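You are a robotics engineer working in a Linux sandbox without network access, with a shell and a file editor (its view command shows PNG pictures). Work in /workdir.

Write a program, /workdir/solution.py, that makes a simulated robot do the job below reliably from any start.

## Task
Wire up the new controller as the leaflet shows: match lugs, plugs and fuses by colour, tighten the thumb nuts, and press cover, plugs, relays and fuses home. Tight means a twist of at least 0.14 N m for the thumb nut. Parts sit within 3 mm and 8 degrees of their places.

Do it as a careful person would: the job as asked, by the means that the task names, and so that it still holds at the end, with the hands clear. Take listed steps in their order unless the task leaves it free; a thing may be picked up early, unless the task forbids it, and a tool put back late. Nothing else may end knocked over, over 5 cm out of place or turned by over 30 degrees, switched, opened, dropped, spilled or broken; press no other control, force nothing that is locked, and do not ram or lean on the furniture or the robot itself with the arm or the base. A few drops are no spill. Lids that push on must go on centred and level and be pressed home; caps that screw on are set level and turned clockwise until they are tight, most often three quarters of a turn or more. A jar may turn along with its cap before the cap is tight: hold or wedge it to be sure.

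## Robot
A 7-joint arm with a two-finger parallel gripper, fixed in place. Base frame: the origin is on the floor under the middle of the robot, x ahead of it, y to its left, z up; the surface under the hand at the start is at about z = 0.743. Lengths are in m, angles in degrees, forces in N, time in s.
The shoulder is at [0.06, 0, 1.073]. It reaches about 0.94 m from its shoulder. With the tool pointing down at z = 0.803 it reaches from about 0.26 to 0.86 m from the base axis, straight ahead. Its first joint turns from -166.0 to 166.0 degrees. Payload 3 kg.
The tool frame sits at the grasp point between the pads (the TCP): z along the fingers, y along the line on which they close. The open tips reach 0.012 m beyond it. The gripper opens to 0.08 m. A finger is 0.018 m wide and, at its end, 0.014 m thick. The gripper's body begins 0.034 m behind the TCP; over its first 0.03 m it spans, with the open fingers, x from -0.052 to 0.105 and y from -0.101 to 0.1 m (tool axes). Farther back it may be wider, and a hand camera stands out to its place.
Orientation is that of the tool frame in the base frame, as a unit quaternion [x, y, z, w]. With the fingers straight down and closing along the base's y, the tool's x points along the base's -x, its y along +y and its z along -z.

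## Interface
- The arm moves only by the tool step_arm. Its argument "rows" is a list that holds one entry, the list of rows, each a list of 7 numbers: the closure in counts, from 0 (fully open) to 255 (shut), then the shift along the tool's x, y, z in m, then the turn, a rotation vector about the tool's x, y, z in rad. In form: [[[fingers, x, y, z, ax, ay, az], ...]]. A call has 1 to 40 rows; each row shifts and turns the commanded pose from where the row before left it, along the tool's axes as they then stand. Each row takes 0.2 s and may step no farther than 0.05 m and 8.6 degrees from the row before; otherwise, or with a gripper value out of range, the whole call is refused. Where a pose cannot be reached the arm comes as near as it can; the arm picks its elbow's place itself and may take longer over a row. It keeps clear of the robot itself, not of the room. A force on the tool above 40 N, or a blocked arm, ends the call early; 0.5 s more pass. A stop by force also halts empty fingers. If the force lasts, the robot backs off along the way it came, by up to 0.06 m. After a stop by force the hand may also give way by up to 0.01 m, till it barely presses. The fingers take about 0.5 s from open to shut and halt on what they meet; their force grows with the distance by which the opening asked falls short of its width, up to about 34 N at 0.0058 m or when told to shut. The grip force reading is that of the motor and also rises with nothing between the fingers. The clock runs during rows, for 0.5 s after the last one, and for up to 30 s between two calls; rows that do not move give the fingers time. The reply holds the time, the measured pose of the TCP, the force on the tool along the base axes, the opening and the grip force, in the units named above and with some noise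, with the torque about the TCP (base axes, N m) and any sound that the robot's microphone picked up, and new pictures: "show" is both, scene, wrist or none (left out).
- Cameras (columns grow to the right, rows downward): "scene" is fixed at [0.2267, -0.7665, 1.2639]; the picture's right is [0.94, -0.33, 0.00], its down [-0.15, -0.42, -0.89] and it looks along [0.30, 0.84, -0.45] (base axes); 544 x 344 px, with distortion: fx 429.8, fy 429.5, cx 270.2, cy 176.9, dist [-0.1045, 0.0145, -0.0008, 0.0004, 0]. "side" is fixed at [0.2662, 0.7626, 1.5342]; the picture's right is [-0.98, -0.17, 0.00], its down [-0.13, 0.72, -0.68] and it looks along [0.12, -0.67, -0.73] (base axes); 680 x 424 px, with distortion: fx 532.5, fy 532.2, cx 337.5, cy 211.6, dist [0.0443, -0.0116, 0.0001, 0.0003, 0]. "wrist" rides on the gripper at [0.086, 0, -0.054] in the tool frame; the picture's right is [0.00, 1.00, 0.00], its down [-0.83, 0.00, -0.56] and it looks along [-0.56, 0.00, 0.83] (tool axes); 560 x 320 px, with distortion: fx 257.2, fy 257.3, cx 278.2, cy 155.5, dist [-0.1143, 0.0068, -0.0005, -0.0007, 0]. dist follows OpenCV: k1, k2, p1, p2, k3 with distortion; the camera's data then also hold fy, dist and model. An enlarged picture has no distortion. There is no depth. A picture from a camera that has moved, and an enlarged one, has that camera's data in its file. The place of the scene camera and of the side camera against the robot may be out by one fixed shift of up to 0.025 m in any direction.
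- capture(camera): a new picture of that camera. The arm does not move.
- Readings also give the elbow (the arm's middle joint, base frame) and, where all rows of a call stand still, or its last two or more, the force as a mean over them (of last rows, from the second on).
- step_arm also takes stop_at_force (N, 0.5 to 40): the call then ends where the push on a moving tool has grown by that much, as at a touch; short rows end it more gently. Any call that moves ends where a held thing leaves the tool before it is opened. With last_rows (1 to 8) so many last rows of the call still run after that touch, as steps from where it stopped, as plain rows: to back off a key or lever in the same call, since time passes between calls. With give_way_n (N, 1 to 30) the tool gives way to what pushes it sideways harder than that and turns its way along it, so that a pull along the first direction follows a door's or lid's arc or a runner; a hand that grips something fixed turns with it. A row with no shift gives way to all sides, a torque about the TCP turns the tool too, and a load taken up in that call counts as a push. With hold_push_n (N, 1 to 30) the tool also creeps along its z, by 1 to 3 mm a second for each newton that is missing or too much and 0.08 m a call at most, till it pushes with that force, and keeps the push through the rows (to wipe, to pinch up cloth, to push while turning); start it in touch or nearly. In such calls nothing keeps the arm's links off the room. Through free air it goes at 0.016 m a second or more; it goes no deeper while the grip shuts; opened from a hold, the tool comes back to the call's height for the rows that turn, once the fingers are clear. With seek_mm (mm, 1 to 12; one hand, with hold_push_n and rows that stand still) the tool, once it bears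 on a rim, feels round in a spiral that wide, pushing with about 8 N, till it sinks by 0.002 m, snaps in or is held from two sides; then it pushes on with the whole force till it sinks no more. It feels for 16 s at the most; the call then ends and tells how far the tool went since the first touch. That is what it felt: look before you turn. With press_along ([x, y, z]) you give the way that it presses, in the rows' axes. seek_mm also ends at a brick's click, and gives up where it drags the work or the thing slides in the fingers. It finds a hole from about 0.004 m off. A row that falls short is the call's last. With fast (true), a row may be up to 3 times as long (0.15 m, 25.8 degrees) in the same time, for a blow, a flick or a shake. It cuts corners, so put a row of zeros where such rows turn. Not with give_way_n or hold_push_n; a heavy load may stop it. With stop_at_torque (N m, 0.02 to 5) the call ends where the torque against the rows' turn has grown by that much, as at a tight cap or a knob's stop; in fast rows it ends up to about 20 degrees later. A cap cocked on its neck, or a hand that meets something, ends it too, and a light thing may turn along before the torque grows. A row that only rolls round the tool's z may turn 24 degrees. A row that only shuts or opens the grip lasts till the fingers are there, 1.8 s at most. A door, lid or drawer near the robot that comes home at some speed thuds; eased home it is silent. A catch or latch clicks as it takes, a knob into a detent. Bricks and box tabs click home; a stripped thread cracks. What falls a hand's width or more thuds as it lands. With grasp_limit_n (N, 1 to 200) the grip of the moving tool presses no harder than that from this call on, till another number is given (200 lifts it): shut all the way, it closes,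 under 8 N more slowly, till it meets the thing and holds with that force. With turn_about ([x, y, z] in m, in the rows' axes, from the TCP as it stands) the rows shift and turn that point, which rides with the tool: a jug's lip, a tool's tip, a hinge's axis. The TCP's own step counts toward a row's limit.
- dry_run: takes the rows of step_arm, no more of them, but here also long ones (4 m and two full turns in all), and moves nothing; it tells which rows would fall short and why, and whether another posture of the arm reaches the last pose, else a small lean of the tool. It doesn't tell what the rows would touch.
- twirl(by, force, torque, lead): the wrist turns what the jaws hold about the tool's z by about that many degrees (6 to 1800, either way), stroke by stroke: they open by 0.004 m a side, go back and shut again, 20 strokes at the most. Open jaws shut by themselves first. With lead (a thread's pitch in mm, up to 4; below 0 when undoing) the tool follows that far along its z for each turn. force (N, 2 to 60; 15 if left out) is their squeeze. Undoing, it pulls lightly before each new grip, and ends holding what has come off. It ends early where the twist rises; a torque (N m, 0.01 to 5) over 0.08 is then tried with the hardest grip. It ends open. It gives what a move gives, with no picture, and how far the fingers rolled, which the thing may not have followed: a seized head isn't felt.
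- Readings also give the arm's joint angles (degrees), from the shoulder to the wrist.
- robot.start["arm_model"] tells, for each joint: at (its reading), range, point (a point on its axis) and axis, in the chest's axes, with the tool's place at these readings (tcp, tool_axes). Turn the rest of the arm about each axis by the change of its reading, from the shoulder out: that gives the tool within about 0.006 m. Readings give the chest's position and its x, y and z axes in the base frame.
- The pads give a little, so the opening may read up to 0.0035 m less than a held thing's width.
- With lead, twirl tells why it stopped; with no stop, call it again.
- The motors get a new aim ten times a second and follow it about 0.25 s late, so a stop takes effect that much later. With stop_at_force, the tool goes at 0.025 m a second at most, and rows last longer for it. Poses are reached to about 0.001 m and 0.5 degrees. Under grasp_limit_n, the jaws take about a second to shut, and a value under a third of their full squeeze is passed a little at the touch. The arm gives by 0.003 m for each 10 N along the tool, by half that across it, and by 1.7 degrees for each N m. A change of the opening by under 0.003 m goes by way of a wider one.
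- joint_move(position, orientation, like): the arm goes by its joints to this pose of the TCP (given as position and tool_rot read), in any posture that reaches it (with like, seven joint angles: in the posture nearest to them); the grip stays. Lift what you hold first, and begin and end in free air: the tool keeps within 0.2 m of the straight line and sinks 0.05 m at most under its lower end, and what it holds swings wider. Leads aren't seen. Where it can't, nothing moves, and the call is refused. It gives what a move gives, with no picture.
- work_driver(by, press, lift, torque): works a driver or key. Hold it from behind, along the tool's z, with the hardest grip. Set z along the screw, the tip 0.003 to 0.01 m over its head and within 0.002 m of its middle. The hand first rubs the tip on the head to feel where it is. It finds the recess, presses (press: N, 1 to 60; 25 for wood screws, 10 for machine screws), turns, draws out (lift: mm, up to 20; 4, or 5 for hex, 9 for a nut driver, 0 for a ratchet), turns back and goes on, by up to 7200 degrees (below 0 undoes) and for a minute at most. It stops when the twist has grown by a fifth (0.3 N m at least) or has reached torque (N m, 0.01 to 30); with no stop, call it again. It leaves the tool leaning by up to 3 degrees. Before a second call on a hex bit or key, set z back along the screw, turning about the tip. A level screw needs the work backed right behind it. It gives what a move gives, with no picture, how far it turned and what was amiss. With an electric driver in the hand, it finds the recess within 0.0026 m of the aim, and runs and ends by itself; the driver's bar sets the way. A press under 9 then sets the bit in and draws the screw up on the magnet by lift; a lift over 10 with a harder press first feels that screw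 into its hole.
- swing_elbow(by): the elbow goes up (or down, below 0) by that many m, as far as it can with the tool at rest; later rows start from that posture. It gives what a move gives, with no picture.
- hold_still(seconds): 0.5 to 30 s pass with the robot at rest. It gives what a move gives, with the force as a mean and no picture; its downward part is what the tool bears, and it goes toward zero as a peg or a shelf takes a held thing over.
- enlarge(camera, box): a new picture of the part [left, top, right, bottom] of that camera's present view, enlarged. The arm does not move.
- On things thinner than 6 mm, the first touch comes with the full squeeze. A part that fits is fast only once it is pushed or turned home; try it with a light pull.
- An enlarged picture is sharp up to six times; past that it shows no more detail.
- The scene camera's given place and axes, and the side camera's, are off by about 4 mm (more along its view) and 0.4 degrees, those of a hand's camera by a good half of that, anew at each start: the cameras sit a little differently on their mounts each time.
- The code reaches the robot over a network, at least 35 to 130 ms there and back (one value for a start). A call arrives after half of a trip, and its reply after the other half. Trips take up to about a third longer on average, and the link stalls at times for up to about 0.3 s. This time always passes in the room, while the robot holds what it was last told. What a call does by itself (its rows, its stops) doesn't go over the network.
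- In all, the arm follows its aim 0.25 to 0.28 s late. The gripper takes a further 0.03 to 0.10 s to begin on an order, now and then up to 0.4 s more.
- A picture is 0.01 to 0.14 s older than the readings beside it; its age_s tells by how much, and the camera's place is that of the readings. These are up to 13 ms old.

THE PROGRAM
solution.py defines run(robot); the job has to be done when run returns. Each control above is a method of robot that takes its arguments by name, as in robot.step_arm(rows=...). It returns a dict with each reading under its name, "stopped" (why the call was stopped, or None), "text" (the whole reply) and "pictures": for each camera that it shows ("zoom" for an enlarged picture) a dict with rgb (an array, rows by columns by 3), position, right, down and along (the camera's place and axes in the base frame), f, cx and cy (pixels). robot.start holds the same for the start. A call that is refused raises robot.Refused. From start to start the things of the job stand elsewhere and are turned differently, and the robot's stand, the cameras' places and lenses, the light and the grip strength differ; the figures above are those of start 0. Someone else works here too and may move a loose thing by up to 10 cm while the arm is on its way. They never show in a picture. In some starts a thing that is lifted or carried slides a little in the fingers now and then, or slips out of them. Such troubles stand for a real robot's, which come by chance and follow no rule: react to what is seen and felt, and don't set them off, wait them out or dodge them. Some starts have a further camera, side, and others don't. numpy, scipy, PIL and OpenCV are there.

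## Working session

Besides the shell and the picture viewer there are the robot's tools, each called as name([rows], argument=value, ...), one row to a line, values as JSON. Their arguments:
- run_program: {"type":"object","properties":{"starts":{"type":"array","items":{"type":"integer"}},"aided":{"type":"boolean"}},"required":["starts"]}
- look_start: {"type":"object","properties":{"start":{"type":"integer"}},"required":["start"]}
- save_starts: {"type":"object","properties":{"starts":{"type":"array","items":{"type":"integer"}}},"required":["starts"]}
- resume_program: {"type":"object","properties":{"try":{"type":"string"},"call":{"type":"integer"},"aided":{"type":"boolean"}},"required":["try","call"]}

Start 0 reads:
clock: 0.0
position: [0.5362, 0.0766, 1.0276]
tool_rot: [-0.001, 1.0, 0.0, 0.0]
wrist_force: [-0.4, 0.9, -0.2]
torque: [0.02, 0.03, 0.0]
width: 0.08
finger_force: 0.0
joint angles: [9.0, -8.2, 0.1, 134.8, 0.0, 53.4, 9.1]
elbow: [0.0947, 0.0067, 1.3974]
chest position: [0.0, -0.0, 1.0731]
chest axes: [[1.0, 0.0004, 0.0], [-0.0004, 1.0, 0.0], [0.0, 0.0, 1.0]]
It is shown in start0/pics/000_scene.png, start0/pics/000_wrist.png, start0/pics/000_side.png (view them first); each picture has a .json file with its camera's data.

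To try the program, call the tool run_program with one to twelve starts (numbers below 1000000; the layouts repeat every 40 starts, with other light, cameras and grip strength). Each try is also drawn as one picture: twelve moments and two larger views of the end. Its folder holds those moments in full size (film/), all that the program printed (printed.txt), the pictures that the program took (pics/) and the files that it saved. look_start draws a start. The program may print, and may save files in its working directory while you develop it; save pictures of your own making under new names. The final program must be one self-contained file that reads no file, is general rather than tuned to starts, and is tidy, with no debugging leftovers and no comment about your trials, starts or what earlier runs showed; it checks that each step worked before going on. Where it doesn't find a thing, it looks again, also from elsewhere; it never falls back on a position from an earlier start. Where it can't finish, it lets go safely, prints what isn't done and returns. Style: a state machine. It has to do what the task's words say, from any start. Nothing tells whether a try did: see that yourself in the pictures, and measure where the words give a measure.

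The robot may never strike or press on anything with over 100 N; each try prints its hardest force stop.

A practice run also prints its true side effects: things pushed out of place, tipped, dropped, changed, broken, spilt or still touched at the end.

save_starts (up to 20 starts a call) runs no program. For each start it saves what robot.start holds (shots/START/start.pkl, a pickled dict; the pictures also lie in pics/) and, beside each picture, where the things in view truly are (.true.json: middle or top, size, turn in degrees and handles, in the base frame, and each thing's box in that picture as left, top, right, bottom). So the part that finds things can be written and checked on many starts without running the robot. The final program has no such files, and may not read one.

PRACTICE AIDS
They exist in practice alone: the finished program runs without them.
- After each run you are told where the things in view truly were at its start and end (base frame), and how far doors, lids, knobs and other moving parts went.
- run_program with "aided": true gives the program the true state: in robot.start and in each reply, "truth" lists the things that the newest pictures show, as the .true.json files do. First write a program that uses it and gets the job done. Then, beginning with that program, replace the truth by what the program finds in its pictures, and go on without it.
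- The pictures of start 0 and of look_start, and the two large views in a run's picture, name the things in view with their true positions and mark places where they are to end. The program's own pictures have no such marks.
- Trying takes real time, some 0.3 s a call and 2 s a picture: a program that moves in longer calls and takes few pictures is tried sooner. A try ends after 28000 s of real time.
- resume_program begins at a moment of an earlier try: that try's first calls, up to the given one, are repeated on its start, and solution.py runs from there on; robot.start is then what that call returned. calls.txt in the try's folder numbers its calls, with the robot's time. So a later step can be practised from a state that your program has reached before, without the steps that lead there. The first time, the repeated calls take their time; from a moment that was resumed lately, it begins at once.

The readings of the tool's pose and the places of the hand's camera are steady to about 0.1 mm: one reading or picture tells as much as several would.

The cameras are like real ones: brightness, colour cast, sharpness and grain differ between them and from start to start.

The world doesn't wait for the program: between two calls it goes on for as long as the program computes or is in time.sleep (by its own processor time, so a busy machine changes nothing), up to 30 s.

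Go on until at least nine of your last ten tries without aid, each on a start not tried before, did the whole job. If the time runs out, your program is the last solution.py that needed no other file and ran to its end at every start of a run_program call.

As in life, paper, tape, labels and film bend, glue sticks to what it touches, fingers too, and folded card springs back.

```bash
cd /workdir; ls -laR . | head -50; for f in start0/pics/*.json; do echo $f; cat $f; echo; done; nproc; free -g; python3 -V
```

```text
.:
total 16
drwxr-xr-x  4 agent agent 4096 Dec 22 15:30 .
drwxr-xr-x 22 root  root  4096 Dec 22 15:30 ..
drwxr-xr-x  2 agent agent 4096 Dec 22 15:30 pics
drwxr-xr-x  3 agent agent 4096 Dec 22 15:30 start0

./pics:
total 8
drwxr-xr-x 2 agent agent 4096 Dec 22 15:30 .
drwxr-xr-x 4 agent agent 4096 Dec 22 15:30 ..

./start0:
total 12
drwxr-xr-x 3 agent agent 4096 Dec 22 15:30 .
drwxr-xr-x 4 agent agent 4096 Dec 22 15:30 ..
drwxr-xr-x 2 agent agent 4096 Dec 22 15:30 pics

./start0/pics:
total 1000
drwxr-xr-x 2 agent agent   4096 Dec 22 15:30 .
drwxr-xr-x 3 agent agent   4096 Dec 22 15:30 ..
-rw-r--r-- 1 agent agent    277 Jan  1  1970 000_scene.json
-rw-r--r-- 1 agent agent 301740 Jan  1  1970 000_scene.png
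-rw-r--r-- 1 agent agent    275 Jan  1  1970 000_side.json
-rw-r--r-- 1 agent agent 442327 Jan  1  1970 000_side.png
-rw-r--r-- 1 agent agent    269 Jan  1  1970 000_wrist.json
-rw-r--r-- 1 agent agent 255825 Jan  1  1970 000_wrist.png
start0/pics/000_scene.json
{"position": [0.2267, -0.7665, 1.2639], "right": [0.9434, -0.3317, 0.0], "down": [-0.1484, -0.422, -0.8944], "along": [0.2967, 0.8437, -0.4474], "f": 429.8, "cx": 270.2, "cy": 176.9, "fy": 429.5, "dist": [-0.1045, 0.0145, -0.0008, 0.0004, 0], "model": "radial", "age_s": 0.047}
start0/pics/000_side.json
{"position": [0.2662, 0.7626, 1.5342], "right": [-0.9848, -0.1738, 0.0], "down": [-0.1272, 0.7208, -0.6813], "along": [0.1184, -0.671, -0.732], "f": 532.5, "cx": 337.5, "cy": 211.6, "fy": 532.2, "dist": [0.0443, -0.0116, 0.0001, 0.0003, 0], "model": "radial", "age_s": 0.015}
start0/pics/000_wrist.json
{"position": [0.4498, 0.0771, 1.0815], "right": [0.0, 1.0, -0.0001], "down": [0.826, -0.0, 0.5636], "along": [0.5636, -0.0001, -0.826], "f": 257.2, "cx": 278.2, "cy": 155.5, "fy": 257.3, "dist": [-0.1143, 0.0068, -0.0005, -0.0007, 0], "model": "radial", "age_s": 0.038}
2
               total        used        free      shared  buff/cache   available
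Mem:               3           0           3           0           0           3
Swap:              0           0           0
Python 3.13.15
```

View /workdir/start0/pics/000_scene.png

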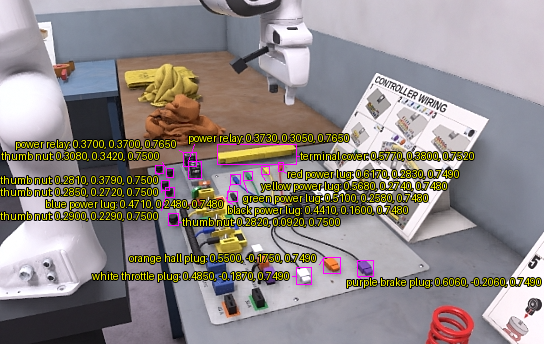

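View /workdir/start0/pics/000_wrist.png

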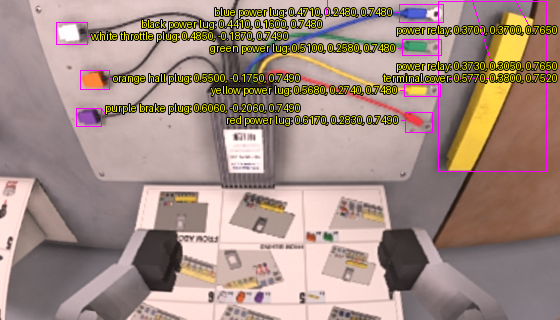

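View /workdir/start0/pics/000_side.png

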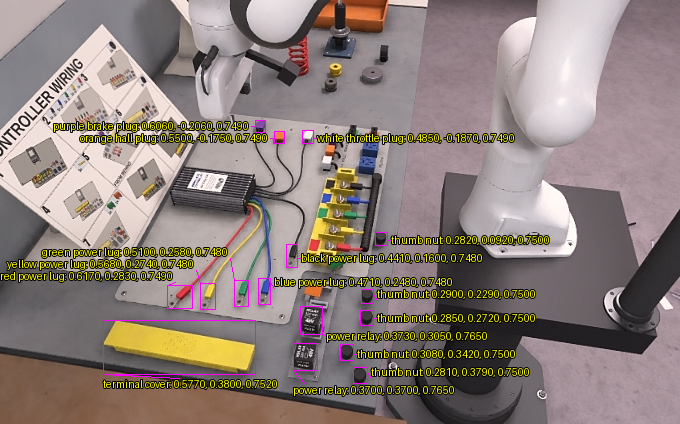

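save_starts(starts=[0,1,2,3,4,5,6,7,8,9,10,11,12,13,14,15,16,17,18,19])

```text
shots/0: start.pkl, pics/000_scene.true.json, pics/000_wrist.true.json, pics/000_side.true.json
shots/1: start.pkl, pics/000_scene.true.json, pics/000_wrist.true.json, pics/000_side.true.json
shots/2: start.pkl, pics/000_scene.true.json, pics/000_wrist.true.json, pics/000_side.true.json
shots/3: start.pkl, pics/000_scene.true.json, pics/000_wrist.true.json, pics/000_side.true.json
shots/4: start.pkl, pics/000_scene.true.json, pics/000_wrist.true.json, pics/000_side.true.json
shots/5: start.pkl, pics/000_scene.true.json, pics/000_wrist.true.json, pics/000_side.true.json
shots/6: start.pkl, pics/000_scene.true.json, pics/000_wrist.true.json, pics/000_side.true.json
shots/7: start.pkl, pics/000_scene.true.json, pics/000_wrist.true.json, pics/000_side.true.json
shots/8: start.pkl, pics/000_scene.true.json, pics/000_wrist.true.json, pics/000_side.true.json
shots/9: start.pkl, pics/000_scene.true.json, pics/000_wrist.true.json, pics/000_side.true.json
shots/10: start.pkl, pics/000_scene.true.json, pics/000_wrist.true.json, pics/000_side.true.json
shots/11: start.pkl, pics/000_scene.true.json, pics/000_wrist.true.json, pics/000_side.true.json
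shots/12: start.pkl, pics/000_scene.true.json, pics/000_wrist.true.json, pics/000_side.true.json
shots/13: start.pkl, pics/000_scene.true.json, pics/000_wrist.true.json, pics/000_side.true.json
shots/14: start.pkl, pics/000_scene.true.json, pics/000_wrist.true.json, pics/000_side.true.json
shots/15: start.pkl, pics/000_scene.true.json, pics/000_wrist.true.json, pics/000_side.true.json
shots/16: start.pkl, pics/000_scene.true.json, pics/000_wrist.true.json, pics/000_side.true.json
shots/17: start.pkl, pics/000_scene.true.json, pics/000_wrist.true.json, pics/000_side.true.json
shots/18: start.pkl, pics/000_scene.true.json, pics/000_wrist.true.json, pics/000_side.true.json
shots/19: start.pkl, pics/000_scene.true.json, pics/000_wrist.true.json, pics/000_side.true.json
```

look_start(start=1)

```text
clock: 0.0
position: [0.4333, -0.0703, 1.0447]
tool_rot: [0.0, 1.0, 0.0, -0.001]
wrist_force: [-0.1, 0.8, 0.2]
torque: [0.02, -0.03, 0.0]
width: 0.0799
finger_force: 0.1
joint angles: [-9.9, -28.0, -0.7, 150.8, -0.5, 57.2, -10.3]
elbow: [-0.0141, 0.0125, 1.3894]
chest position: [-0.0, 0.0, 1.0731]
chest axes: [[1.0, 0.0, 0.0], [0.0, 1.0, 0.0], [0.0, 0.0, 1.0]]
pictures: runs/002_start1/pics/000_scene.png, runs/002_start1/pics/000_wrist.png, runs/002_start1/pics/000_side.png
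```

```bash
cd /workdir; cat shots/0/pics/000_side.true.json | python3 -c "
import json,sys
d=json.load(sys.stdin)
print(type(d))
if isinstance(d,dict):
    for k,v in d.items():
        if isinstance(v,list):
            print(k)
            for x in v: print('   ',x)
        else: print(k,v)
else:
    for x in d: print(x)
"; python3 -c "
import pickle
d=pickle.load(open('shots/0/start.pkl','rb'))
for k,v in d.items():
    if k=='pictures':
        for c,p in v.items(): print(c,{a:(b if a!='rgb' else b.shape) for a,b in p.items()})
    else: print(k,v)
"; ls shots/0/pics; pip list 2>/dev/null
```

```text
<class 'dict'>
time_s 0.0
things
    {'name': 'red power lug', 'centre': [0.617, 0.283, 0.749], 'size': [0.054, 0.016, 0.011], 'yaw': -115.0, 'tilt': 0, 'foot_top_z': [0.743, 0.754], 'box': [167, 285, 192, 308]}
    {'name': 'yellow power lug', 'centre': [0.568, 0.274, 0.748], 'size': [0.054, 0.016, 0.011], 'yaw': -90.0, 'tilt': 0, 'foot_top_z': [0.743, 0.754], 'box': [200, 283, 215, 309]}
    {'name': 'green power lug', 'centre': [0.51, 0.258, 0.748], 'size': [0.054, 0.016, 0.011], 'yaw': -90.0, 'tilt': 0, 'foot_top_z': [0.743, 0.754], 'box': [234, 280, 248, 306]}
    {'name': 'blue power lug', 'centre': [0.471, 0.248, 0.748], 'size': [0.054, 0.016, 0.011], 'yaw': -87.0, 'tilt': 0, 'foot_top_z': [0.743, 0.754], 'box': [258, 278, 270, 304]}
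    {'name': 'black power lug', 'centre': [0.441, 0.16, 0.748], 'size': [0.054, 0.016, 0.011], 'yaw': -89.0, 'tilt': 0, 'foot_top_z': [0.743, 0.754], 'box': [286, 244, 297, 267]}
    {'name': 'thumb nut', 'centre': [0.281, 0.379, 0.75], 'size': [0.021, 0.021, 0.02], 'yaw': -93.0, 'tilt': 0, 'foot_top_z': [0.74, 0.76], 'box': [353, 367, 367, 383]}
    {'name': 'thumb nut', 'centre': [0.308, 0.342, 0.75], 'size': [0.021, 0.021, 0.02], 'yaw': -90.0, 'tilt': 0, 'foot_top_z': [0.74, 0.76], 'box': [340, 344, 353, 360]}
    {'name': 'thumb nut', 'centre': [0.285, 0.272, 0.75], 'size': [0.021, 0.021, 0.02], 'yaw': -87.0, 'tilt': 0, 'foot_top_z': [0.74, 0.76], 'box': [360, 310, 373, 325]}
    {'name': 'thumb nut', 'centre': [0.29, 0.229, 0.75], 'size': [0.021, 0.021, 0.02], 'yaw': -19.0, 'tilt': 0, 'foot_top_z': [0.74, 0.76], 'box': [361, 289, 373, 303]}
    {'name': 'thumb nut', 'centre': [0.282, 0.092, 0.75], 'size': [0.021, 0.021, 0.02], 'yaw': 156.0, 'tilt': 0, 'foot_top_z': [0.74, 0.76], 'box': [375, 232, 387, 245]}
    {'name': 'terminal cover', 'centre': [0.577, 0.38, 0.752], 'size': [0.242, 0.044, 0.024], 'yaw': -1.0, 'tilt': 0, 'foot_top_z': [0.74, 0.764], 'box': [103, 320, 255, 374]}
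    {'name': 'white throttle plug', 'centre': [0.485, -0.187, 0.749], 'size': [0.02, 0.013, 0.038], 'yaw': -2.0, 'tilt': 90, 'foot_top_z': [0.743, 0.756], 'box': [302, 130, 313, 143]}
    {'name': 'orange hall plug', 'centre': [0.55, -0.175, 0.749], 'size': [0.02, 0.013, 0.038], 'yaw': 5.0, 'tilt': 90, 'foot_top_z': [0.743, 0.756], 'box': [274, 131, 284, 143]}
    {'name': 'purple brake plug', 'centre': [0.606, -0.206, 0.749], 'size': [0.02, 0.013, 0.038], 'yaw': 0.0, 'tilt': 90, 'foot_top_z': [0.743, 0.756], 'box': [255, 120, 265, 132]}
    {'name': 'power relay', 'centre': [0.37, 0.37, 0.765], 'size': [0.029, 0.031, 0.04], 'yaw': -90.0, 'tilt': 0, 'foot_top_z': [0.745, 0.785], 'box': [293, 343, 317, 370]}
    {'name': 'power relay', 'centre': [0.373, 0.305, 0.765], 'size': [0.029, 0.031, 0.04], 'yaw': 178.0, 'tilt': 0, 'foot_top_z': [0.745, 0.785], 'box': [300, 306, 322, 334]}
stopped None
text clock: 0.0
position: [0.5362, 0.0766, 1.0276]
tool_rot: [-0.001, 1.0, 0.0, 0.0]
wrist_force: [-0.4, 0.9, -0.2]
torque: [0.02, 0.03, 0.0]
width: 0.08
finger_force: 0.0
joint angles: [9.0, -8.2, 0.1, 134.8, 0.0, 53.4, 9.1]
elbow: [0.0947, 0.0067, 1.3974]
chest position: [0.0, -0.0, 1.0731]
chest axes: [[1.0, 0.0004, 0.0], [-0.0004, 1.0, 0.0], [0.0, 0.0, 1.0]]
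clock 0.0
position [0.5362, 0.0766, 1.0276]
tool_rot [-0.001, 1.0, 0.0, 0.0]
wrist_force [-0.4, 0.9, -0.2]
torque [0.02, 0.03, 0.0]
width 0.08
finger_force 0.0
joint angles [9.0, -8.2, 0.1, 134.8, 0.0, 53.4, 9.1]
elbow [0.0947, 0.0067, 1.3974]
chest position [0.0, -0.0, 1.0731]
chest axes [[1.0, 0.0004, 0.0], [-0.0004, 1.0, 0.0], [0.0, 0.0, 1.0]]
scene {'position': array([ 0.2267, -0.7665,  1.2639]), 'right': array([ 0.9434, -0.3317,  0.    ]), 'down': array([-0.1484, -0.422 , -0.8944]), 'along': array([ 0.2967,  0.8437, -0.4474]), 'f': 429.8, 'cx': 270.2, 'cy': 176.9, 'fy': 429.5, 'dist': array([-0.1045,  0.0145, -0.0008,  0.0004,  0.    ]), 'model': 'radial', 'age_s': 0.047, 'rgb': (344, 544, 3)}
wrist {'position': array([0.4498, 0.0771, 1.0815]), 'right': array([ 0.e+00,  1.e+00, -1.e-04]), 'down': array([ 0.826 , -0.    ,  0.5636]), 'along': array([ 5.636e-01, -1.000e-04, -8.260e-01]), 'f': 257.2, 'cx': 278.2, 'cy': 155.5, 'fy': 257.3, 'dist': array([-0.1143,  0.0068, -0.0005, -0.0007,  0.    ]), 'model': 'radial', 'age_s': 0.038, 'rgb': (320, 560, 3)}
side {'position': array([0.2662, 0.7626, 1.5342]), 'right': array([-0.9848, -0.1738,  0.    ]), 'down': array([-0.1272,  0.7208, -0.6813]), 'along': array([ 0.1184, -0.671 , -0.732 ]), 'f': 532.5, 'cx': 337.5, 'cy': 211.6, 'fy': 532.2, 'dist': array([ 0.0443, -0.0116,  0.0001,  0.0003,  0.    ]), 'model': 'radial', 'age_s': 0.015, 'rgb': (424, 680, 3)}
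arm_model {'at': [9.03, -8.16, 0.07, 134.8, 0.01, 53.35, 9.07], 'range': [[-164.0, 164.0], [-99.0, 99.0], [-164.0, 164.0], [6.0, 174.0], [-164.0, 164.0], [-33.0, 179.0], [-209.0, 119.0]], 'point': [[0.06, 0.0, 0.0], [0.06, 0.0, 0.0], [0.0157, -0.007, 0.3128], [0.0963, 0.0059, 0.3245], [0.4492, 0.0624, 0.1616], [0.4492, 0.0624, 0.1616], [0.5361, 0.0763, 0.0546]], 'axis': [[0.0, 0.0, 1.0], [-0.157, 0.9876, 0.0], [-0.1402, -0.0223, 0.9899], [-0.1581, 0.9874, -0.0002], [0.7924, 0.1268, -0.5967], [-0.158, 0.9874, -0.0001], [0.0002, 0.0, -1.0]], 'slides': [False, False, False, False, False, False, False], 'tcp': [0.5361, 0.0763, -0.0454], 'tool_axes': [[-1.0, -0.0005, -0.0002], [-0.0005, 1.0, 0.0], [0.0002, 0.0, -1.0]]}
000_scene.json
000_scene.png
000_scene.true.json
000_side.json
000_side.png
000_side.true.json
000_wrist.json
000_wrist.png
000_wrist.true.json
```

save_starts(starts=[20,21,22,23,24,25,26,27,28,29,30,31,32,33,34,35,36,37,38,39])

```text
shots/20: start.pkl, pics/000_scene.true.json, pics/000_wrist.true.json, pics/000_side.true.json
shots/21: start.pkl, pics/000_scene.true.json, pics/000_wrist.true.json, pics/000_side.true.json
shots/22: start.pkl, pics/000_scene.true.json, pics/000_wrist.true.json, pics/000_side.true.json
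shots/23: start.pkl, pics/000_scene.true.json, pics/000_wrist.true.json, pics/000_side.true.json
shots/24: start.pkl, pics/000_scene.true.json, pics/000_wrist.true.json, pics/000_side.true.json
shots/25: start.pkl, pics/000_scene.true.json, pics/000_wrist.true.json, pics/000_side.true.json
shots/26: start.pkl, pics/000_scene.true.json, pics/000_wrist.true.json, pics/000_side.true.json
shots/27: start.pkl, pics/000_scene.true.json, pics/000_wrist.true.json, pics/000_side.true.json
shots/28: start.pkl, pics/000_scene.true.json, pics/000_wrist.true.json, pics/000_side.true.json
shots/29: start.pkl, pics/000_scene.true.json, pics/000_wrist.true.json, pics/000_side.true.json
shots/30: start.pkl, pics/000_scene.true.json, pics/000_wrist.true.json, pics/000_side.true.json
shots/31: start.pkl, pics/000_scene.true.json, pics/000_wrist.true.json, pics/000_side.true.json
shots/32: start.pkl, pics/000_scene.true.json, pics/000_wrist.true.json, pics/000_side.true.json
shots/33: start.pkl, pics/000_scene.true.json, pics/000_wrist.true.json, pics/000_side.true.json
shots/34: start.pkl, pics/000_scene.true.json, pics/000_wrist.true.json, pics/000_side.true.json
shots/35: start.pkl, pics/000_scene.true.json, pics/000_wrist.true.json, pics/000_side.true.json
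shots/36: start.pkl, pics/000_scene.true.json, pics/000_wrist.true.json, pics/000_side.true.json
shots/37: start.pkl, pics/000_scene.true.json, pics/000_wrist.true.json, pics/000_side.true.json
shots/38: start.pkl, pics/000_scene.true.json, pics/000_wrist.true.json, pics/000_side.true.json
shots/39: start.pkl, pics/000_scene.true.json, pics/000_wrist.true.json, pics/000_side.true.json
```

View /workdir/runs/002_start1/pics/000_side.png

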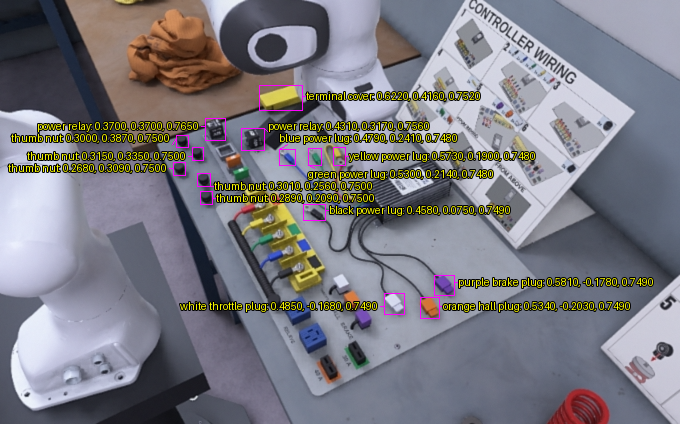

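```bash
cd /workdir; mkdir -p dev; cat > dev/stats.py <<'E'
import json,glob,pickle,collections,numpy as np
for s in range(40):
    th={}
    for f in glob.glob(f'shots/{s}/pics/*.true.json'):
        for t in json.load(open(f))['things']:
            th[(t['name'],tuple(t.get('centre',t.get('top'))))]=t
    d=pickle.load(open(f'shots/{s}/start.pkl','rb'))
    print('==',s,list(d['pictures']),d['position'],d['chest position'],d['chest axes'][0],[np.round(d['pictures'][c]['position'],2).tolist() for c in d['pictures'] if c!='wrist'])
    print('   '+'; '.join(f"{k[0].replace(' power','')} {k[1]} {t['yaw']:.0f}/{t['tilt']}" for k,t in sorted(th.items())))
E
python3 dev/stats.py | head -40
```

```text
== 0 ['scene', 'wrist', 'side'] [0.5362, 0.0766, 1.0276] [0.0, -0.0, 1.0731] [1.0, 0.0004, 0.0] [[0.23, -0.77, 1.26], [0.27, 0.76, 1.53]]
   black lug (0.441, 0.16, 0.748) -89/0; blue lug (0.471, 0.248, 0.748) -87/0; green lug (0.51, 0.258, 0.748) -90/0; orange hall plug (0.55, -0.175, 0.749) 5/90; power relay (0.37, 0.37, 0.765) -90/0; power relay (0.373, 0.305, 0.765) 178/0; purple brake plug (0.606, -0.206, 0.749) 0/90; red lug (0.617, 0.283, 0.749) -115/0; terminal cover (0.577, 0.38, 0.752) -1/0; thumb nut (0.281, 0.379, 0.75) -93/0; thumb nut (0.282, 0.092, 0.75) 156/0; thumb nut (0.285, 0.272, 0.75) -87/0; thumb nut (0.29, 0.229, 0.75) -19/0; thumb nut (0.308, 0.342, 0.75) -90/0; white throttle plug (0.485, -0.187, 0.749) -2/90; yellow lug (0.568, 0.274, 0.748) -90/0
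== 1 ['scene', 'wrist', 'side'] [0.4333, -0.0703, 1.0447] [-0.0, 0.0, 1.0731] [1.0, 0.0, 0.0] [[0.0, 0.88, 1.23], [0.16, -0.55, 1.56]]
   black lug (0.458, 0.075, 0.749) -71/0; blue lug (0.479, 0.241, 0.748) -83/0; green lug (0.53, 0.214, 0.748) -94/0; orange hall plug (0.534, -0.203, 0.749) -4/90; power relay (0.37, 0.37, 0.765) -90/0; power relay (0.431, 0.317, 0.756) 90/90; purple brake plug (0.581, -0.178, 0.749) 4/90; red lug (0.602, 0.255, 0.748) -97/0; terminal cover (0.622, 0.416, 0.752) -1/0; thumb nut (0.268, 0.309, 0.75) -31/0; thumb nut (0.289, 0.209, 0.75) -118/0; thumb nut (0.3, 0.387, 0.75) -64/0; thumb nut (0.301, 0.256, 0.75) -86/0; thumb nut (0.315, 0.335, 0.75) -92/0; white throttle plug (0.485, -0.168, 0.749) 4/90; yellow lug (0.573, 0.19, 0.748) 79/0
== 2 ['scene', 'wrist', 'side'] [0.2741, 0.3975, 1.0363] [-0.0001, -0.0, 1.0729] [1.0, 0.0, 0.0] [[0.67, -0.43, 1.25], [-0.41, 0.36, 1.5]]
   black lug (0.247, 0.443, 0.748) -45/0; blue lug (0.259, 0.481, 0.749) -38/1; green lug (0.305, 0.466, 0.75) 37/4; orange hall plug (0.599, 0.23, 0.749) 52/90; power relay (0.071, 0.523, 0.765) -45/0; power relay (0.111, 0.483, 0.765) -45/0; purple brake plug (0.644, 0.292, 0.749) 44/90; red lug (0.32, 0.511, 0.749) -146/2; terminal cover (0.194, 0.646, 0.752) 40/0; thumb nut (-0.001, 0.486, 0.75) 52/0; thumb nut (0.037, 0.455, 0.75) -33/0; thumb nut (0.079, 0.423, 0.75) -42/0; thumb nut (0.132, 0.379, 0.75) 101/0; thumb nut (0.138, 0.298, 0.75) 93/0; white throttle plug (0.532, 0.234, 0.749) 44/90; yellow lug (0.297, 0.555, 0.748) -44/0
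== 3 ['scene', 'wrist', 'side'] [-0.0069, 0.4792, 1.0585] [0.0002, 0.0, 1.0729] [1.0, 0.0, 0.0] [[0.95, -0.33, 1.14], [0.48, -0.33, 1.54]]
   black lug (0.353, 0.479, 0.748) -45/0; blue lug (0.363, 0.518, 0.748) -51/0; green lug (0.372, 0.559, 0.748) -45/0; orange hall plug (0.704, 0.263, 0.749) 51/90; power relay (0.177, 0.559, 0.765) -45/0; power relay (0.273, 0.567, 0.757) -45/92; purple brake plug (0.764, 0.324, 0.749) 43/90; red lug (0.435, 0.539, 0.75) -113/1; terminal cover (0.3, 0.691, 0.752) 47/0; thumb nut (0.127, 0.526, 0.75) -60/0; thumb nut (0.153, 0.495, 0.75) -45/0; thumb nut (0.177, 0.436, 0.75) -54/0; thumb nut (0.223, 0.381, 0.75) -43/0; thumb nut (0.259, 0.358, 0.75) 170/0; white throttle plug (0.643, 0.242, 0.749) 41/90; yellow lug (0.409, 0.661, 0.748) -60/0
== 4 ['scene', 'wrist', 'side'] [0.3477, 0.3854, 1.0582] [-0.0, 0.0002, 1.0731] [1.0, 0.0, 0.0] [[-0.48, 0.76, 1.23], [0.53, -0.19, 1.59]]
   black lug (0.353, 0.549, 0.748) -45/0; blue lug (0.357, 0.593, 0.748) -45/0; green lug (0.359, 0.642, 0.748) -49/0; orange hall plug (0.711, 0.355, 0.749) 44/90; power relay (0.107, 0.659, 0.754) 3/90; power relay (0.217, 0.589, 0.765) -45/0; purple brake plug (0.767, 0.4, 0.749) 52/90; red lug (0.432, 0.715, 0.748) -66/0; terminal cover (0.266, 0.792, 0.752) 68/0; thumb nut (0.118, 0.6, 0.75) -43/0; thumb nut (0.151, 0.562, 0.75) 50/0; thumb nut (0.189, 0.541, 0.75) -42/0; thumb nut (0.227, 0.48, 0.75) -37/0; thumb nut (0.239, 0.437, 0.75) 36/0; white throttle plug (0.643, 0.336, 0.749) 42/90; yellow lug (0.379, 0.678, 0.748) -44/0
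== 5 ['scene', 'wrist', 'side'] [0.4043, 0.1147, 1.0718] [0.0001, -0.0, 1.0731] [1.0, 0.0, 0.0] [[0.58, -0.5, 1.27], [-0.24, 0.37, 1.65]]
   black lug (0.314, 0.391, 0.748) -45/0; blue lug (0.277, 0.466, 0.748) -51/0; green lug (0.292, 0.506, 0.748) -41/0; orange hall plug (0.612, 0.231, 0.749) 42/90; power relay (0.169, 0.493, 0.76) -51/0; power relay (0.196, 0.547, 0.76) -159/0; purple brake plug (0.695, 0.267, 0.749) 48/90; red lug (0.412, 0.57, 0.748) 35/0; terminal cover (0.269, 0.698, 0.752) 54/0; thumb nut (0.049, 0.452, 0.75) -40/0; thumb nut (0.073, 0.417, 0.75) 131/0; thumb nut (0.098, 0.378, 0.75) -43/0; thumb nut (0.143, 0.363, 0.75) -45/0; thumb nut (0.179, 0.339, 0.75) -48/0; white throttle plug (0.575, 0.177, 0.749) 52/90; yellow lug (0.331, 0.538, 0.748) -38/0
== 6 ['scene', 'wrist', 'side'] [0.4401, 0.0158, 1.0416] [0.0001, -0.0, 1.0731] [1.0, 0.0, 0.0] [[0.75, -0.53, 1.18], [-0.37, 0.5, 1.46]]
   black lug (0.385, 0.389, 0.748) -52/0; blue lug (0.347, 0.46, 0.748) -41/0; green lug (0.4, 0.49, 0.748) -39/0; orange hall plug (0.703, 0.197, 0.749) 41/90; power relay (0.177, 0.488, 0.765) -45/0; power relay (0.217, 0.448, 0.765) -45/0; purple brake plug (0.744, 0.281, 0.749) 50/90; red lug (0.496, 0.533, 0.748) 59/0; terminal cover (0.287, 0.634, 0.752) -143/0; thumb nut (0.103, 0.415, 0.75) 66/0; thumb nut (0.124, 0.454, 0.75) -49/0; thumb nut (0.176, 0.34, 0.75) 86/0; thumb nut (0.195, 0.392, 0.75) 76/0; thumb nut (0.227, 0.326, 0.75) -94/0; white throttle plug (0.657, 0.184, 0.749) 50/90; yellow lug (0.402, 0.543, 0.748) -49/0
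== 7 ['scene', 'wrist', 'side'] [0.4159, 0.0614, 1.0378] [0.0001, 0.0001, 1.073] [1.0, 0.0, 0.0] [[-0.51, 0.35, 1.29], [-0.49, 0.74, 1.8]]
   black lug (0.407, 0.328, 0.749) 48/5; blue lug (0.364, 0.322, 0.748) -52/0; green lug (0.333, 0.47, 0.748) -49/0; orange hall plug (0.669, 0.162, 0.749) 43/90; power relay (0.182, 0.412, 0.765) -45/0; power relay (0.188, 0.51, 0.76) -93/0; purple brake plug (0.701, 0.236, 0.749) 41/90; red lug (0.416, 0.468, 0.748) 61/0; terminal cover (0.33, 0.696, 0.752) 71/0; thumb nut (0.071, 0.398, 0.75) -53/0; thumb nut (0.109, 0.354, 0.75) -43/0; thumb nut (0.137, 0.328, 0.75) -51/0; thumb nut (0.145, 0.385, 0.75) 66/0; thumb nut (0.217, 0.258, 0.75) 119/0; white throttle plug (0.634, 0.126, 0.749) 48/90; yellow lug (0.396, 0.417, 0.749) -17/1
== 8 ['scene', 'wrist', 'side'] [0.3814, -0.0438, 1.0835] [0.0001, -0.0001, 1.0728] [1.0, 0.0, 0.0] [[0.89, -0.5, 1.24], [-0.28, 0.48, 1.51]]
   black lug (0.353, 0.337, 0.748) -45/0; blue lug (0.365, 0.372, 0.748) -50/0; green lug (0.37, 0.43, 0.748) -41/0; orange hall plug (0.709, 0.151, 0.749) 51/90; power relay (0.177, 0.417, 0.765) -45/0; power relay (0.217, 0.377, 0.765) -45/0; purple brake plug (0.759, 0.174, 0.749) 49/90; red lug (0.412, 0.51, 0.748) -46/0; terminal cover (0.315, 0.558, 0.752) 41/0; thumb nut (0.123, 0.39, 0.75) -40/0; thumb nut (0.154, 0.356, 0.75) -41/0; thumb nut (0.171, 0.301, 0.75) -54/0; thumb nut (0.224, 0.241, 0.75) -43/0; thumb nut (0.247, 0.272, 0.75) 135/0; white throttle plug (0.659, 0.138, 0.749) 51/90; yellow lug (0.409, 0.451, 0.748) -40/0
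== 9 ['scene', 'wrist', 'side'] [0.4734, 0.0808, 1.0624] [0.0001, 0.0, 1.073] [1.0, 0.0, 0.0] [[0.91, -0.38, 1.3], [-0.38, 0.4, 1.5]]
   black lug (0.384, 0.397, 0.748) -39/0; blue lug (0.348, 0.465, 0.748) -47/0; green lug (0.373, 0.487, 0.748) -45/0; orange hall plug (0.677, 0.236, 0.749) 43/90; power relay (0.094, 0.483, 0.754) 5/90; power relay (0.217, 0.448, 0.765) -45/0; purple brake plug (0.75, 0.282, 0.749) 46/90; red lug (0.432, 0.503, 0.749) 121/3; terminal cover (0.344, 0.64, 0.752) 51/0; thumb nut (0.091, 0.449, 0.75) -121/0; thumb nut (0.128, 0.411, 0.75) -45/0; thumb nut (0.182, 0.398, 0.75) -41/0; thumb nut (0.202, 0.309, 0.75) -60/0; thumb nut (0.244, 0.333, 0.75) -45/0; white throttle plug (0.651, 0.165, 0.749) 46/90; yellow lug (0.398, 0.524, 0.748) -49/0
== 10 ['scene', 'wrist', 'side'] [0.4262, 0.1654, 1.0091] [-0.0, -0.0, 1.0731] [1.0, 0.0, 0.0] [[0.85, -0.44, 1.22], [-0.3, 0.36, 1.52]]
   black lug (0.381, 0.4, 0.748) -50/0; blue lug (0.343, 0.489, 0.748) -37/0; green lug (0.378, 0.514, 0.748) -51/0; orange hall plug (0.719, 0.205, 0.749) 49/90; power relay (0.188, 0.46, 0.765) -157/0; power relay (0.203, 0.556, 0.76) -167/0; purple brake plug (0.759, 0.277, 0.749) 49/90; red lug (0.428, 0.56, 0.748) -41/0; terminal cover (0.355, 0.651, 0.752) -147/0; thumb nut (0.104, 0.441, 0.75) -35/0; thumb nut (0.15, 0.371, 0.75) -150/0; thumb nut (0.177, 0.402, 0.75) -40/0; thumb nut (0.198, 0.325, 0.75) -147/0; thumb nut (0.22, 0.365, 0.75) -46/0; white throttle plug (0.676, 0.188, 0.749) 39/90; yellow lug (0.388, 0.552, 0.748) -44/0
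== 11 ['scene', 'wrist', 'side'] [0.4252, 0.1853, 1.0662] [-0.0002, 0.0001, 1.073] [1.0, 0.0, 0.0] [[0.68, -0.4, 1.29], [-0.44, 0.52, 1.43]]
   black lug (0.351, 0.457, 0.748) 107/0; blue lug (0.285, 0.506, 0.748) -50/0; green lug (0.318, 0.561, 0.748) -44/0; orange hall plug (0.621, 0.284, 0.749) 42/90; power relay (0.106, 0.559, 0.765) -45/0; power relay (0.146, 0.518, 0.765) -45/0; purple brake plug (0.654, 0.327, 0.749) 40/90; red lug (0.406, 0.603, 0.749) 120/0; terminal cover (0.22, 0.67, 0.752) 58/0; thumb nut (0.054, 0.53, 0.75) -150/0; thumb nut (0.078, 0.49, 0.75) -25/0; thumb nut (0.112, 0.465, 0.75) -45/0; thumb nut (0.15, 0.424, 0.75) 69/0; thumb nut (0.164, 0.373, 0.75) -87/0; white throttle plug (0.578, 0.255, 0.749) 38/90; yellow lug (0.331, 0.605, 0.748) -46/0
== 12 ['scene', 'wrist', 'side'] [0.2331, 0.4633, 1.0639] [0.0001, 0.0, 1.0731] [1.0, 0.0, 0.0] [[0.43, -0.46, 1.07], [0.47, -0.1, 1.65]]
   black lug (0.285, 0.55, 0.748) -45/0; blue lug (0.282, 0.603, 0.748) -41/0; green lug (0.286, 0.658, 0.748) -45/0; orange hall plug (0.626, 0.366, 0.749) 40/90; power relay (0.106, 0.629, 0.765) -45/0; power relay (0.146, 0.589, 0.765) -45/0; purple brake plug (0.661, 0.406, 0.749) 43/90; red lug (0.386, 0.717, 0.748) -37/0; terminal cover (0.24, 0.772, 0.752) 43/0; thumb nut (0.027, 0.601, 0.75) 96/0; thumb nut (0.055, 0.562, 0.75) -42/0; thumb nut (0.112, 0.547, 0.75) -55/0; thumb nut (0.133, 0.501, 0.75) 128/0; thumb nut (0.156, 0.462, 0.75) -170/0; white throttle plug (0.573, 0.348, 0.749) 48/90; yellow lug (0.35, 0.682, 0.748) -46/0
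== 13 ['scene', 'wrist', 'side'] [0.0559, 0.4186, 1.0201] [-0.0001, -0.0001, 1.073] [1.0, 0.0, 0.0] [[1.0, -0.38, 1.23], [0.5, -0.4, 1.56]]
   black lug (0.392, 0.375, 0.748) -46/0; blue lug (0.413, 0.406, 0.748) -47/0; green lug (0.423, 0.446, 0.748) -44/0; orange hall plug (0.741, 0.178, 0.749) 47/90; power relay (0.212, 0.453, 0.765) -45/0; power relay (0.252, 0.412, 0.765) -45/0; purple brake plug (0.797, 0.218, 0.749) 50/90; red lug (0.477, 0.432, 0.749) -91/1; terminal cover (0.322, 0.578, 0.752) -148/0; thumb nut (0.153, 0.415, 0.75) -47/0; thumb nut (0.201, 0.318, 0.75) -11/0; thumb nut (0.211, 0.379, 0.75) -41/0; thumb nut (0.256, 0.313, 0.75) 127/0; thumb nut (0.26, 0.254, 0.75) -162/0; white throttle plug (0.679, 0.167, 0.749) 42/90; yellow lug (0.416, 0.504, 0.748) -42/0
== 14 ['scene', 'wrist', 'side'] [0.4002, 0.0918, 1.0759] [0.0001, -0.0001, 1.073] [1.0, 0.0, 0.0] [[-0.56, 0.49, 1.07], [-0.13, 0.69, 1.65]]
   black lug (0.31, 0.483, 0.748) -45/0; blue lug (0.266, 0.548, 0.748) -43/0; green lug (0.31, 0.554, 0.748) -40/0; orange hall plug (0.617, 0.283, 0.749) 48/90; power relay (0.106, 0.559, 0.765) -45/0; power relay (0.146, 0.518, 0.765) -45/0; purple brake plug (0.695, 0.328, 0.749) 43/90; red lug (0.363, 0.648, 0.748) -43/0; terminal cover (0.281, 0.712, 0.752) 43/0; thumb nut (0.053, 0.521, 0.75) -58/0; thumb nut (0.069, 0.477, 0.75) -72/0; thumb nut (0.112, 0.465, 0.75) -45/0; thumb nut (0.151, 0.392, 0.75) -96/0; thumb nut (0.186, 0.351, 0.75) -131/0; white throttle plug (0.588, 0.25, 0.749) 39/90; yellow lug (0.317, 0.628, 0.748) -41/0
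== 15 ['scene', 'wrist', 'side'] [0.3773, 0.4138, 1.0112] [-0.0001, 0.0, 1.0729] [1.0, 0.0, 0.0] [[-0.55, 0.74, 1.21], [0.57, -0.18, 1.61]]
   black lug (0.321, 0.516, 0.748) -48/0; blue lug (0.315, 0.568, 0.748) -46/0; green lug (0.344, 0.603, 0.748) -38/0; orange hall plug (0.667, 0.323, 0.749) 44/90; power relay (0.133, 0.643, 0.76) -24/0; power relay (0.182, 0.554, 0.765) -45/0; purple brake plug (0.711, 0.374, 0.749) 41/90; red lug (0.391, 0.683, 0.748) -46/0; terminal cover (0.231, 0.759, 0.752) -177/0; thumb nut (0.095, 0.574, 0.75) 18/0; thumb nut (0.122, 0.539, 0.75) -46/0; thumb nut (0.151, 0.484, 0.75) -179/0; thumb nut (0.182, 0.451, 0.75) -28/0; thumb nut (0.205, 0.417, 0.75) 51/0; white throttle plug (0.641, 0.295, 0.749) 39/90; yellow lug (0.35, 0.67, 0.748) -47/0
== 16 ['scene', 'wrist', 'side'] [0.0596, 0.4213, 0.9925] [0.0, -0.0001, 1.0729] [1.0, 0.0, 0.0] [[-0.42, 0.68, 1.06], [0.65, -0.28, 1.63]]
   black lug (0.402, 0.37, 0.748) -42/0; blue lug (0.42, 0.415, 0.748) -46/0; green lug (0.404, 0.489, 0.748) -47/0; orange hall plug (0.756, 0.172, 0.749) 44/90; power relay (0.224, 0.533, 0.754) -126/90; power relay (0.252, 0.412, 0.765) -45/0; purple brake plug (0.796, 0.226, 0.749) 48/90; red lug (0.472, 0.47, 0.748) 104/0; terminal cover (0.378, 0.666, 0.752) 70/0; thumb nut (0.142, 0.388, 0.75) -148/0; thumb nut (0.172, 0.431, 0.75) 74/0; thumb nut (0.207, 0.343, 0.75) -37/0; thumb nut (0.254, 0.323, 0.75) -18/0; thumb nut (0.313, 0.233, 0.75) -60/0; white throttle plug (0.691, 0.185, 0.749) 43/90; yellow lug (0.437, 0.51, 0.748) -51/0
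== 17 ['scene', 'wrist', 'side'] [0.4657, 0.0314, 1.0336] [0.0002, -0.0001, 1.0731] [1.0, 0.0, 0.0] [[-0.51, 0.58, 1.08], [-0.56, 0.71, 1.73]]
   black lug (0.377, 0.469, 0.748) -50/0; blue lug (0.341, 0.536, 0.748) -44/0; green lug (0.367, 0.568, 0.748) -39/0; orange hall plug (0.72, 0.282, 0.749) 47/90; power relay (0.223, 0.589, 0.755) 152/90; power relay (0.234, 0.626, 0.76) -21/0; purple brake plug (0.752, 0.309, 0.749) 41/90; red lug (0.459, 0.633, 0.748) 44/0; terminal cover (0.339, 0.754, 0.752) 31/0; thumb nut (0.107, 0.488, 0.75) 22/0; thumb nut (0.155, 0.505, 0.75) -46/0; thumb nut (0.184, 0.469, 0.75) 12/0; thumb nut (0.197, 0.419, 0.75) -58/0; thumb nut (0.247, 0.363, 0.75) -11/0; white throttle plug (0.662, 0.28, 0.749) 39/90; yellow lug (0.371, 0.618, 0.748) -39/0
== 18 ['scene', 'wrist', 'side'] [0.4221, -0.2391, 0.9928] [-0.0, -0.0001, 1.073] [1.0, 0.0, 0.0] [[-0.53, -0.62, 1.19], [-0.58, -0.48, 1.84]]
   black lug (0.401, -0.237, 0.748) -137/0; blue lug (0.432, -0.259, 0.748) -131/0; green lug (0.474, -0.285, 0.748) -137/0; orange hall plug (0.188, -0.594, 0.749) -47/90; power relay (0.412, -0.111, 0.765) -135/0; power relay (0.453, -0.071, 0.765) -135/0; purple brake plug (0.205, -0.63, 0.749) -40/90; red lug (0.584, -0.402, 0.748) -160/0; terminal cover (0.632, -0.187, 0.752) -67/0; thumb nut (0.3, -0.086, 0.75) 124/0; thumb nut (0.337, -0.114, 0.75) -135/0; thumb nut (0.352, -0.074, 0.75) -135/0; thumb nut (0.381, -0.035, 0.75) -172/0; thumb nut (0.422, -0.014, 0.75) -163/0; white throttle plug (0.161, -0.565, 0.749) -49/90; yellow lug (0.554, -0.292, 0.749) -158/1
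== 19 ['scene', 'wrist', 'side'] [0.1696, 0.4661, 1.0845] [-0.0, 0.0001, 1.0728] [1.0, 0.0, 0.0] [[-0.61, 0.42, 1.11], [0.5, -0.26, 1.59]]
   black lug (0.26, 0.44, 0.748) -42/0; blue lug (0.293, 0.421, 0.75) 47/5; green lug (0.32, 0.472, 0.748) -139/0; orange hall plug (0.606, 0.249, 0.749) 46/90; power relay (0.092, 0.587, 0.755) -29/90; power relay (0.111, 0.483, 0.765) -45/0; purple brake plug (0.659, 0.288, 0.749) 47/90; red lug (0.297, 0.518, 0.75) -37/3; terminal cover (0.182, 0.702, 0.752) 44/0; thumb nut (0.002, 0.47, 0.75) -30/0; thumb nut (0.04, 0.448, 0.75) -46/0; thumb nut (0.081, 0.43, 0.75) -56/0; thumb nut (0.113, 0.405, 0.75) -45/0; thumb nut (0.125, 0.357, 0.75) -34/0; white throttle plug (0.559, 0.241, 0.749) 37/90; yellow lug (0.26, 0.564, 0.749) -50/1Traceback (most recent call last):
  File "/workdir/dev/stats.py", line 9, in <module>
    print('   '+'; '.join(f"{k[0].replace(' power','')} {k[1]} {t['yaw']:.0f}/{t['tilt']}" for k,t in sorted(th.items())))
    ~~~~~^^^^^^^^^^^^^^^^^^^^^^^^^^^^^^^^^^^^^^^^^^^^^^^^^^^^^^^^^^^^^^^^^^^^^^^^^^^^^^^^^^^^^^^^^^^^^^^^^^^^^^^^^^^^^^^^^
BrokenPipeError: [Errno 32] Broken pipe
```

```bash
cd /workdir; cat > solution.py <<'E'
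import numpy as np, cv2, pickle
from scipy.spatial.transform import Rotation as Rot

class A:
    def __init__(s, robot):
        s.r=robot; s.last=robot.start; s.g=0
    def pose(s):
        return np.array(s.last['position']), Rot.from_quat(s.last['tool_rot'])
    def go(s,p,R,show=None):
        p0,R0=s.pose()
        dp=np.array(p)-p0; rv=(R0.inv()*R).as_rotvec()
        n=int(max(np.linalg.norm(dp)/0.04,np.degrees(np.linalg.norm(rv))/8,1))+1
        rows=[];Rc=R0
        for i in range(n):
            rows.append([s.g,*Rc.inv().apply(dp/n),*(rv/n)])
            Rc=Rc*Rot.from_rotvec(rv/n)
        rows=[[float(x) for x in r] for r in rows]
        kw={'show':show} if show else {}
        s.last=s.r.step_arm(rows=[rows],**kw)
        print(s.last['text'])
        return s.last
DOWN=Rot.from_quat([0,1,0,0])
def run(robot):
    a=A(robot)
    print(robot.start.get('truth'))
    r=robot.enlarge(camera='side',box=[0,20,200,260]); print(r['text']); print({k:(v if k!='rgb' else v.shape) for k,v in r['pictures']['zoom'].items()})
    r=robot.enlarge(camera='wrist',box=[130,170,400,320])
    # camera facing leaflet
    a.go([0.60,0.05,1.05],Rot.from_euler('y',-25,degrees=True)*DOWN,'both')
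    r=robot.enlarge(camera='wrist',box=[140,0,420,160]);print(r['text']); print({k:(v if k!='rgb' else v.shape) for k,v in r['pictures']['zoom'].items()})
    for y in (0.3,0.05,-0.15):
        a.go([0.42,y,0.98],Rot.from_euler('y',34,degrees=True)*DOWN,'wrist')
        print(a.last.get('truth'))
E
```

```text
(no output)
```

run_program(starts=[0], aided=true)

```text
start 0: the program ran to its end; ended at 8 s after 7 calls; force stops 0; side effects: none; picture: runs/004_start0/film.png
truly, at the start (base frame, m): red power lug middle [0.617, 0.283, 0.749], turned -115.0 degrees; yellow power lug middle [0.568, 0.274, 0.748], turned -90.0 degrees; green power lug middle [0.51, 0.258, 0.748], turned -90.0 degrees; blue power lug middle [0.471, 0.248, 0.748], turned -87.0 degrees; black power lug middle [0.441, 0.16, 0.748], turned -89.0 degrees; thumb nut middle [0.281, 0.379, 0.75], turned -93.0 degrees; thumb nut middle [0.308, 0.342, 0.75], turned -90.0 degrees; thumb nut middle [0.285, 0.272, 0.75], turned -87.0 degrees; thumb nut middle [0.29, 0.229, 0.75], turned -19.0 degrees; thumb nut middle [0.282, 0.092, 0.75], turned 156.0 degrees; terminal cover middle [0.577, 0.38, 0.752], turned -1.0 degrees; white throttle plug middle [0.485, -0.187, 0.749], turned -2.0 degrees; orange hall plug middle [0.55, -0.175, 0.749], turned 5.0 degrees; purple brake plug middle [0.606, -0.206, 0.749], turned 0.0 degrees; power relay middle [0.37, 0.37, 0.765], turned -90.0 degrees; power relay middle [0.373, 0.305, 0.765], turned 178.0 degrees
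truly, at the end (base frame, m): red power lug middle [0.617, 0.283, 0.749], turned -115.0 degrees; yellow power lug middle [0.568, 0.274, 0.748], turned -90.0 degrees; green power lug middle [0.51, 0.258, 0.748], turned -90.0 degrees; blue power lug middle [0.471, 0.248, 0.748], turned -87.0 degrees; black power lug middle [0.441, 0.16, 0.748], turned -89.0 degrees; thumb nut middle [0.281, 0.379, 0.75], turned -93.0 degrees; thumb nut middle [0.308, 0.342, 0.75], turned -90.0 degrees; thumb nut middle [0.285, 0.272, 0.75], turned -87.0 degrees; thumb nut middle [0.29, 0.229, 0.75], turned -19.0 degrees; thumb nut middle [0.282, 0.092, 0.75], turned 156.0 degrees; terminal cover middle [0.577, 0.38, 0.752], turned -1.0 degrees; white throttle plug middle [0.485, -0.187, 0.749], turned -2.0 degrees; orange hall plug middle [0.55, -0.175, 0.749], turned 5.0 degrees; purple brake plug middle [0.606, -0.206, 0.749], turned 0.0 degrees; power relay middle [0.37, 0.37, 0.765], turned -90.0 degrees; power relay middle [0.373, 0.305, 0.765], turned 178.0 degrees
353, -0.0253, 1.3881]
joints allow a turn about the tool's z of: [130.0, -190.0]
chest position: [0.0, 0.0001, 1.0731]
chest axes: [[1.0, -0.0001, 0.0], [0.0001, 1.0, -0.0001], [0.0, 0.0001, 1.0]]
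[{'name': 'red power lug', 'centre': [0.617, 0.283, 0.749], 'size': [0.054, 0.016, 0.011], 'yaw': -115.0, 'tilt': 0, 'foot_top_z': [0.743, 0.754]}, {'name': 'yellow power lug', 'centre': [0.568, 0.274, 0.748], 'size': [0.054, 0.016, 0.011], 'yaw': -90.0, 'tilt': 0, 'foot_top_z': [0.743, 0.754]}, {'name': 'green power lug', 'centre': [0.51, 0.258, 0.748], 'size': [0.054, 0.016, 0.011], 'yaw': -90.0, 'tilt': 0, 'foot_top_z': [0.743, 0.754]}, {'name': 'blue power lug', 'centre': [0.471, 0.248, 0.748], 'size': [0.054, 0.016, 0.011], 'yaw': -87.0, 'tilt': 0, 'foot_top_z': [0.743, 0.754]}, {'name': 'black power lug', 'centre': [0.441, 0.16, 0.748], 'size': [0.054, 0.016, 0.011], 'yaw': -89.0, 'tilt': 0, 'foot_top_z': [0.743, 0.754]}, {'name': 'thumb nut', 'centre': [0.281, 0.379, 0.75], 'size': [0.021, 0.021, 0.02], 'yaw': -93.0, 'tilt': 0, 'foot_top_z': [0.74, 0.76]}, {'name': 'thumb nut', 'centre': [0.308, 0.342, 0.75], 'size': [0.021, 0.021, 0.02], 'yaw': -90.0, 'tilt': 0, 'foot_top_z': [0.74, 0.76]}, {'name': 'thumb nut', 'centre': [0.285, 0.272, 0.75], 'size': [0.021, 0.021, 0.02], 'yaw': -87.0, 'tilt': 0, 'foot_top_z': [0.74, 0.76]}, {'name': 'thumb nut', 'centre': [0.29, 0.229, 0.75], 'size': [0.021, 0.021, 0.02], 'yaw': -19.0, 'tilt': 0, 'foot_top_z': [0.74, 0.76]}, {'name': 'thumb nut', 'centre': [0.282, 0.092, 0.75], 'size': [0.021, 0.021, 0.02], 'yaw': 156.0, 'tilt': 0, 'foot_top_z': [0.74, 0.76]}, {'name': 'terminal cover', 'centre': [0.577, 0.38, 0.752], 'size': [0.242, 0.044, 0.024], 'yaw': -1.0, 'tilt': 0, 'foot_top_z': [0.74, 0.764]}, {'name': 'white throttle plug', 'centre': [0.485, -0.187, 0.749], 'size': [0.02, 0.013, 0.038], 'yaw': -2.0, 'tilt': 90, 'foot_top_z': [0.743, 0.756]}, {'name': 'orange hall plug', 'centre': [0.55, -0.175, 0.749], 'size': [0.02, 0.013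, 0.038], 'yaw': 5.0, 'tilt': 90, 'foot_top_z': [0.743, 0.756]}, {'name': 'purple brake plug', 'centre': [0.606, -0.206, 0.749], 'size': [0.02, 0.013, 0.038], 'yaw': 0.0, 'tilt': 90, 'foot_top_z': [0.743, 0.756]}, {'name': 'power relay', 'centre': [0.37, 0.37, 0.765], 'size': [0.029, 0.031, 0.04], 'yaw': -90.0, 'tilt': 0, 'foot_top_z': [0.745, 0.785]}, {'name': 'power relay', 'centre': [0.373, 0.305, 0.765], 'size': [0.029, 0.031, 0.04], 'yaw': 178.0, 'tilt': 0, 'foot_top_z': [0.745, 0.785]}]
```

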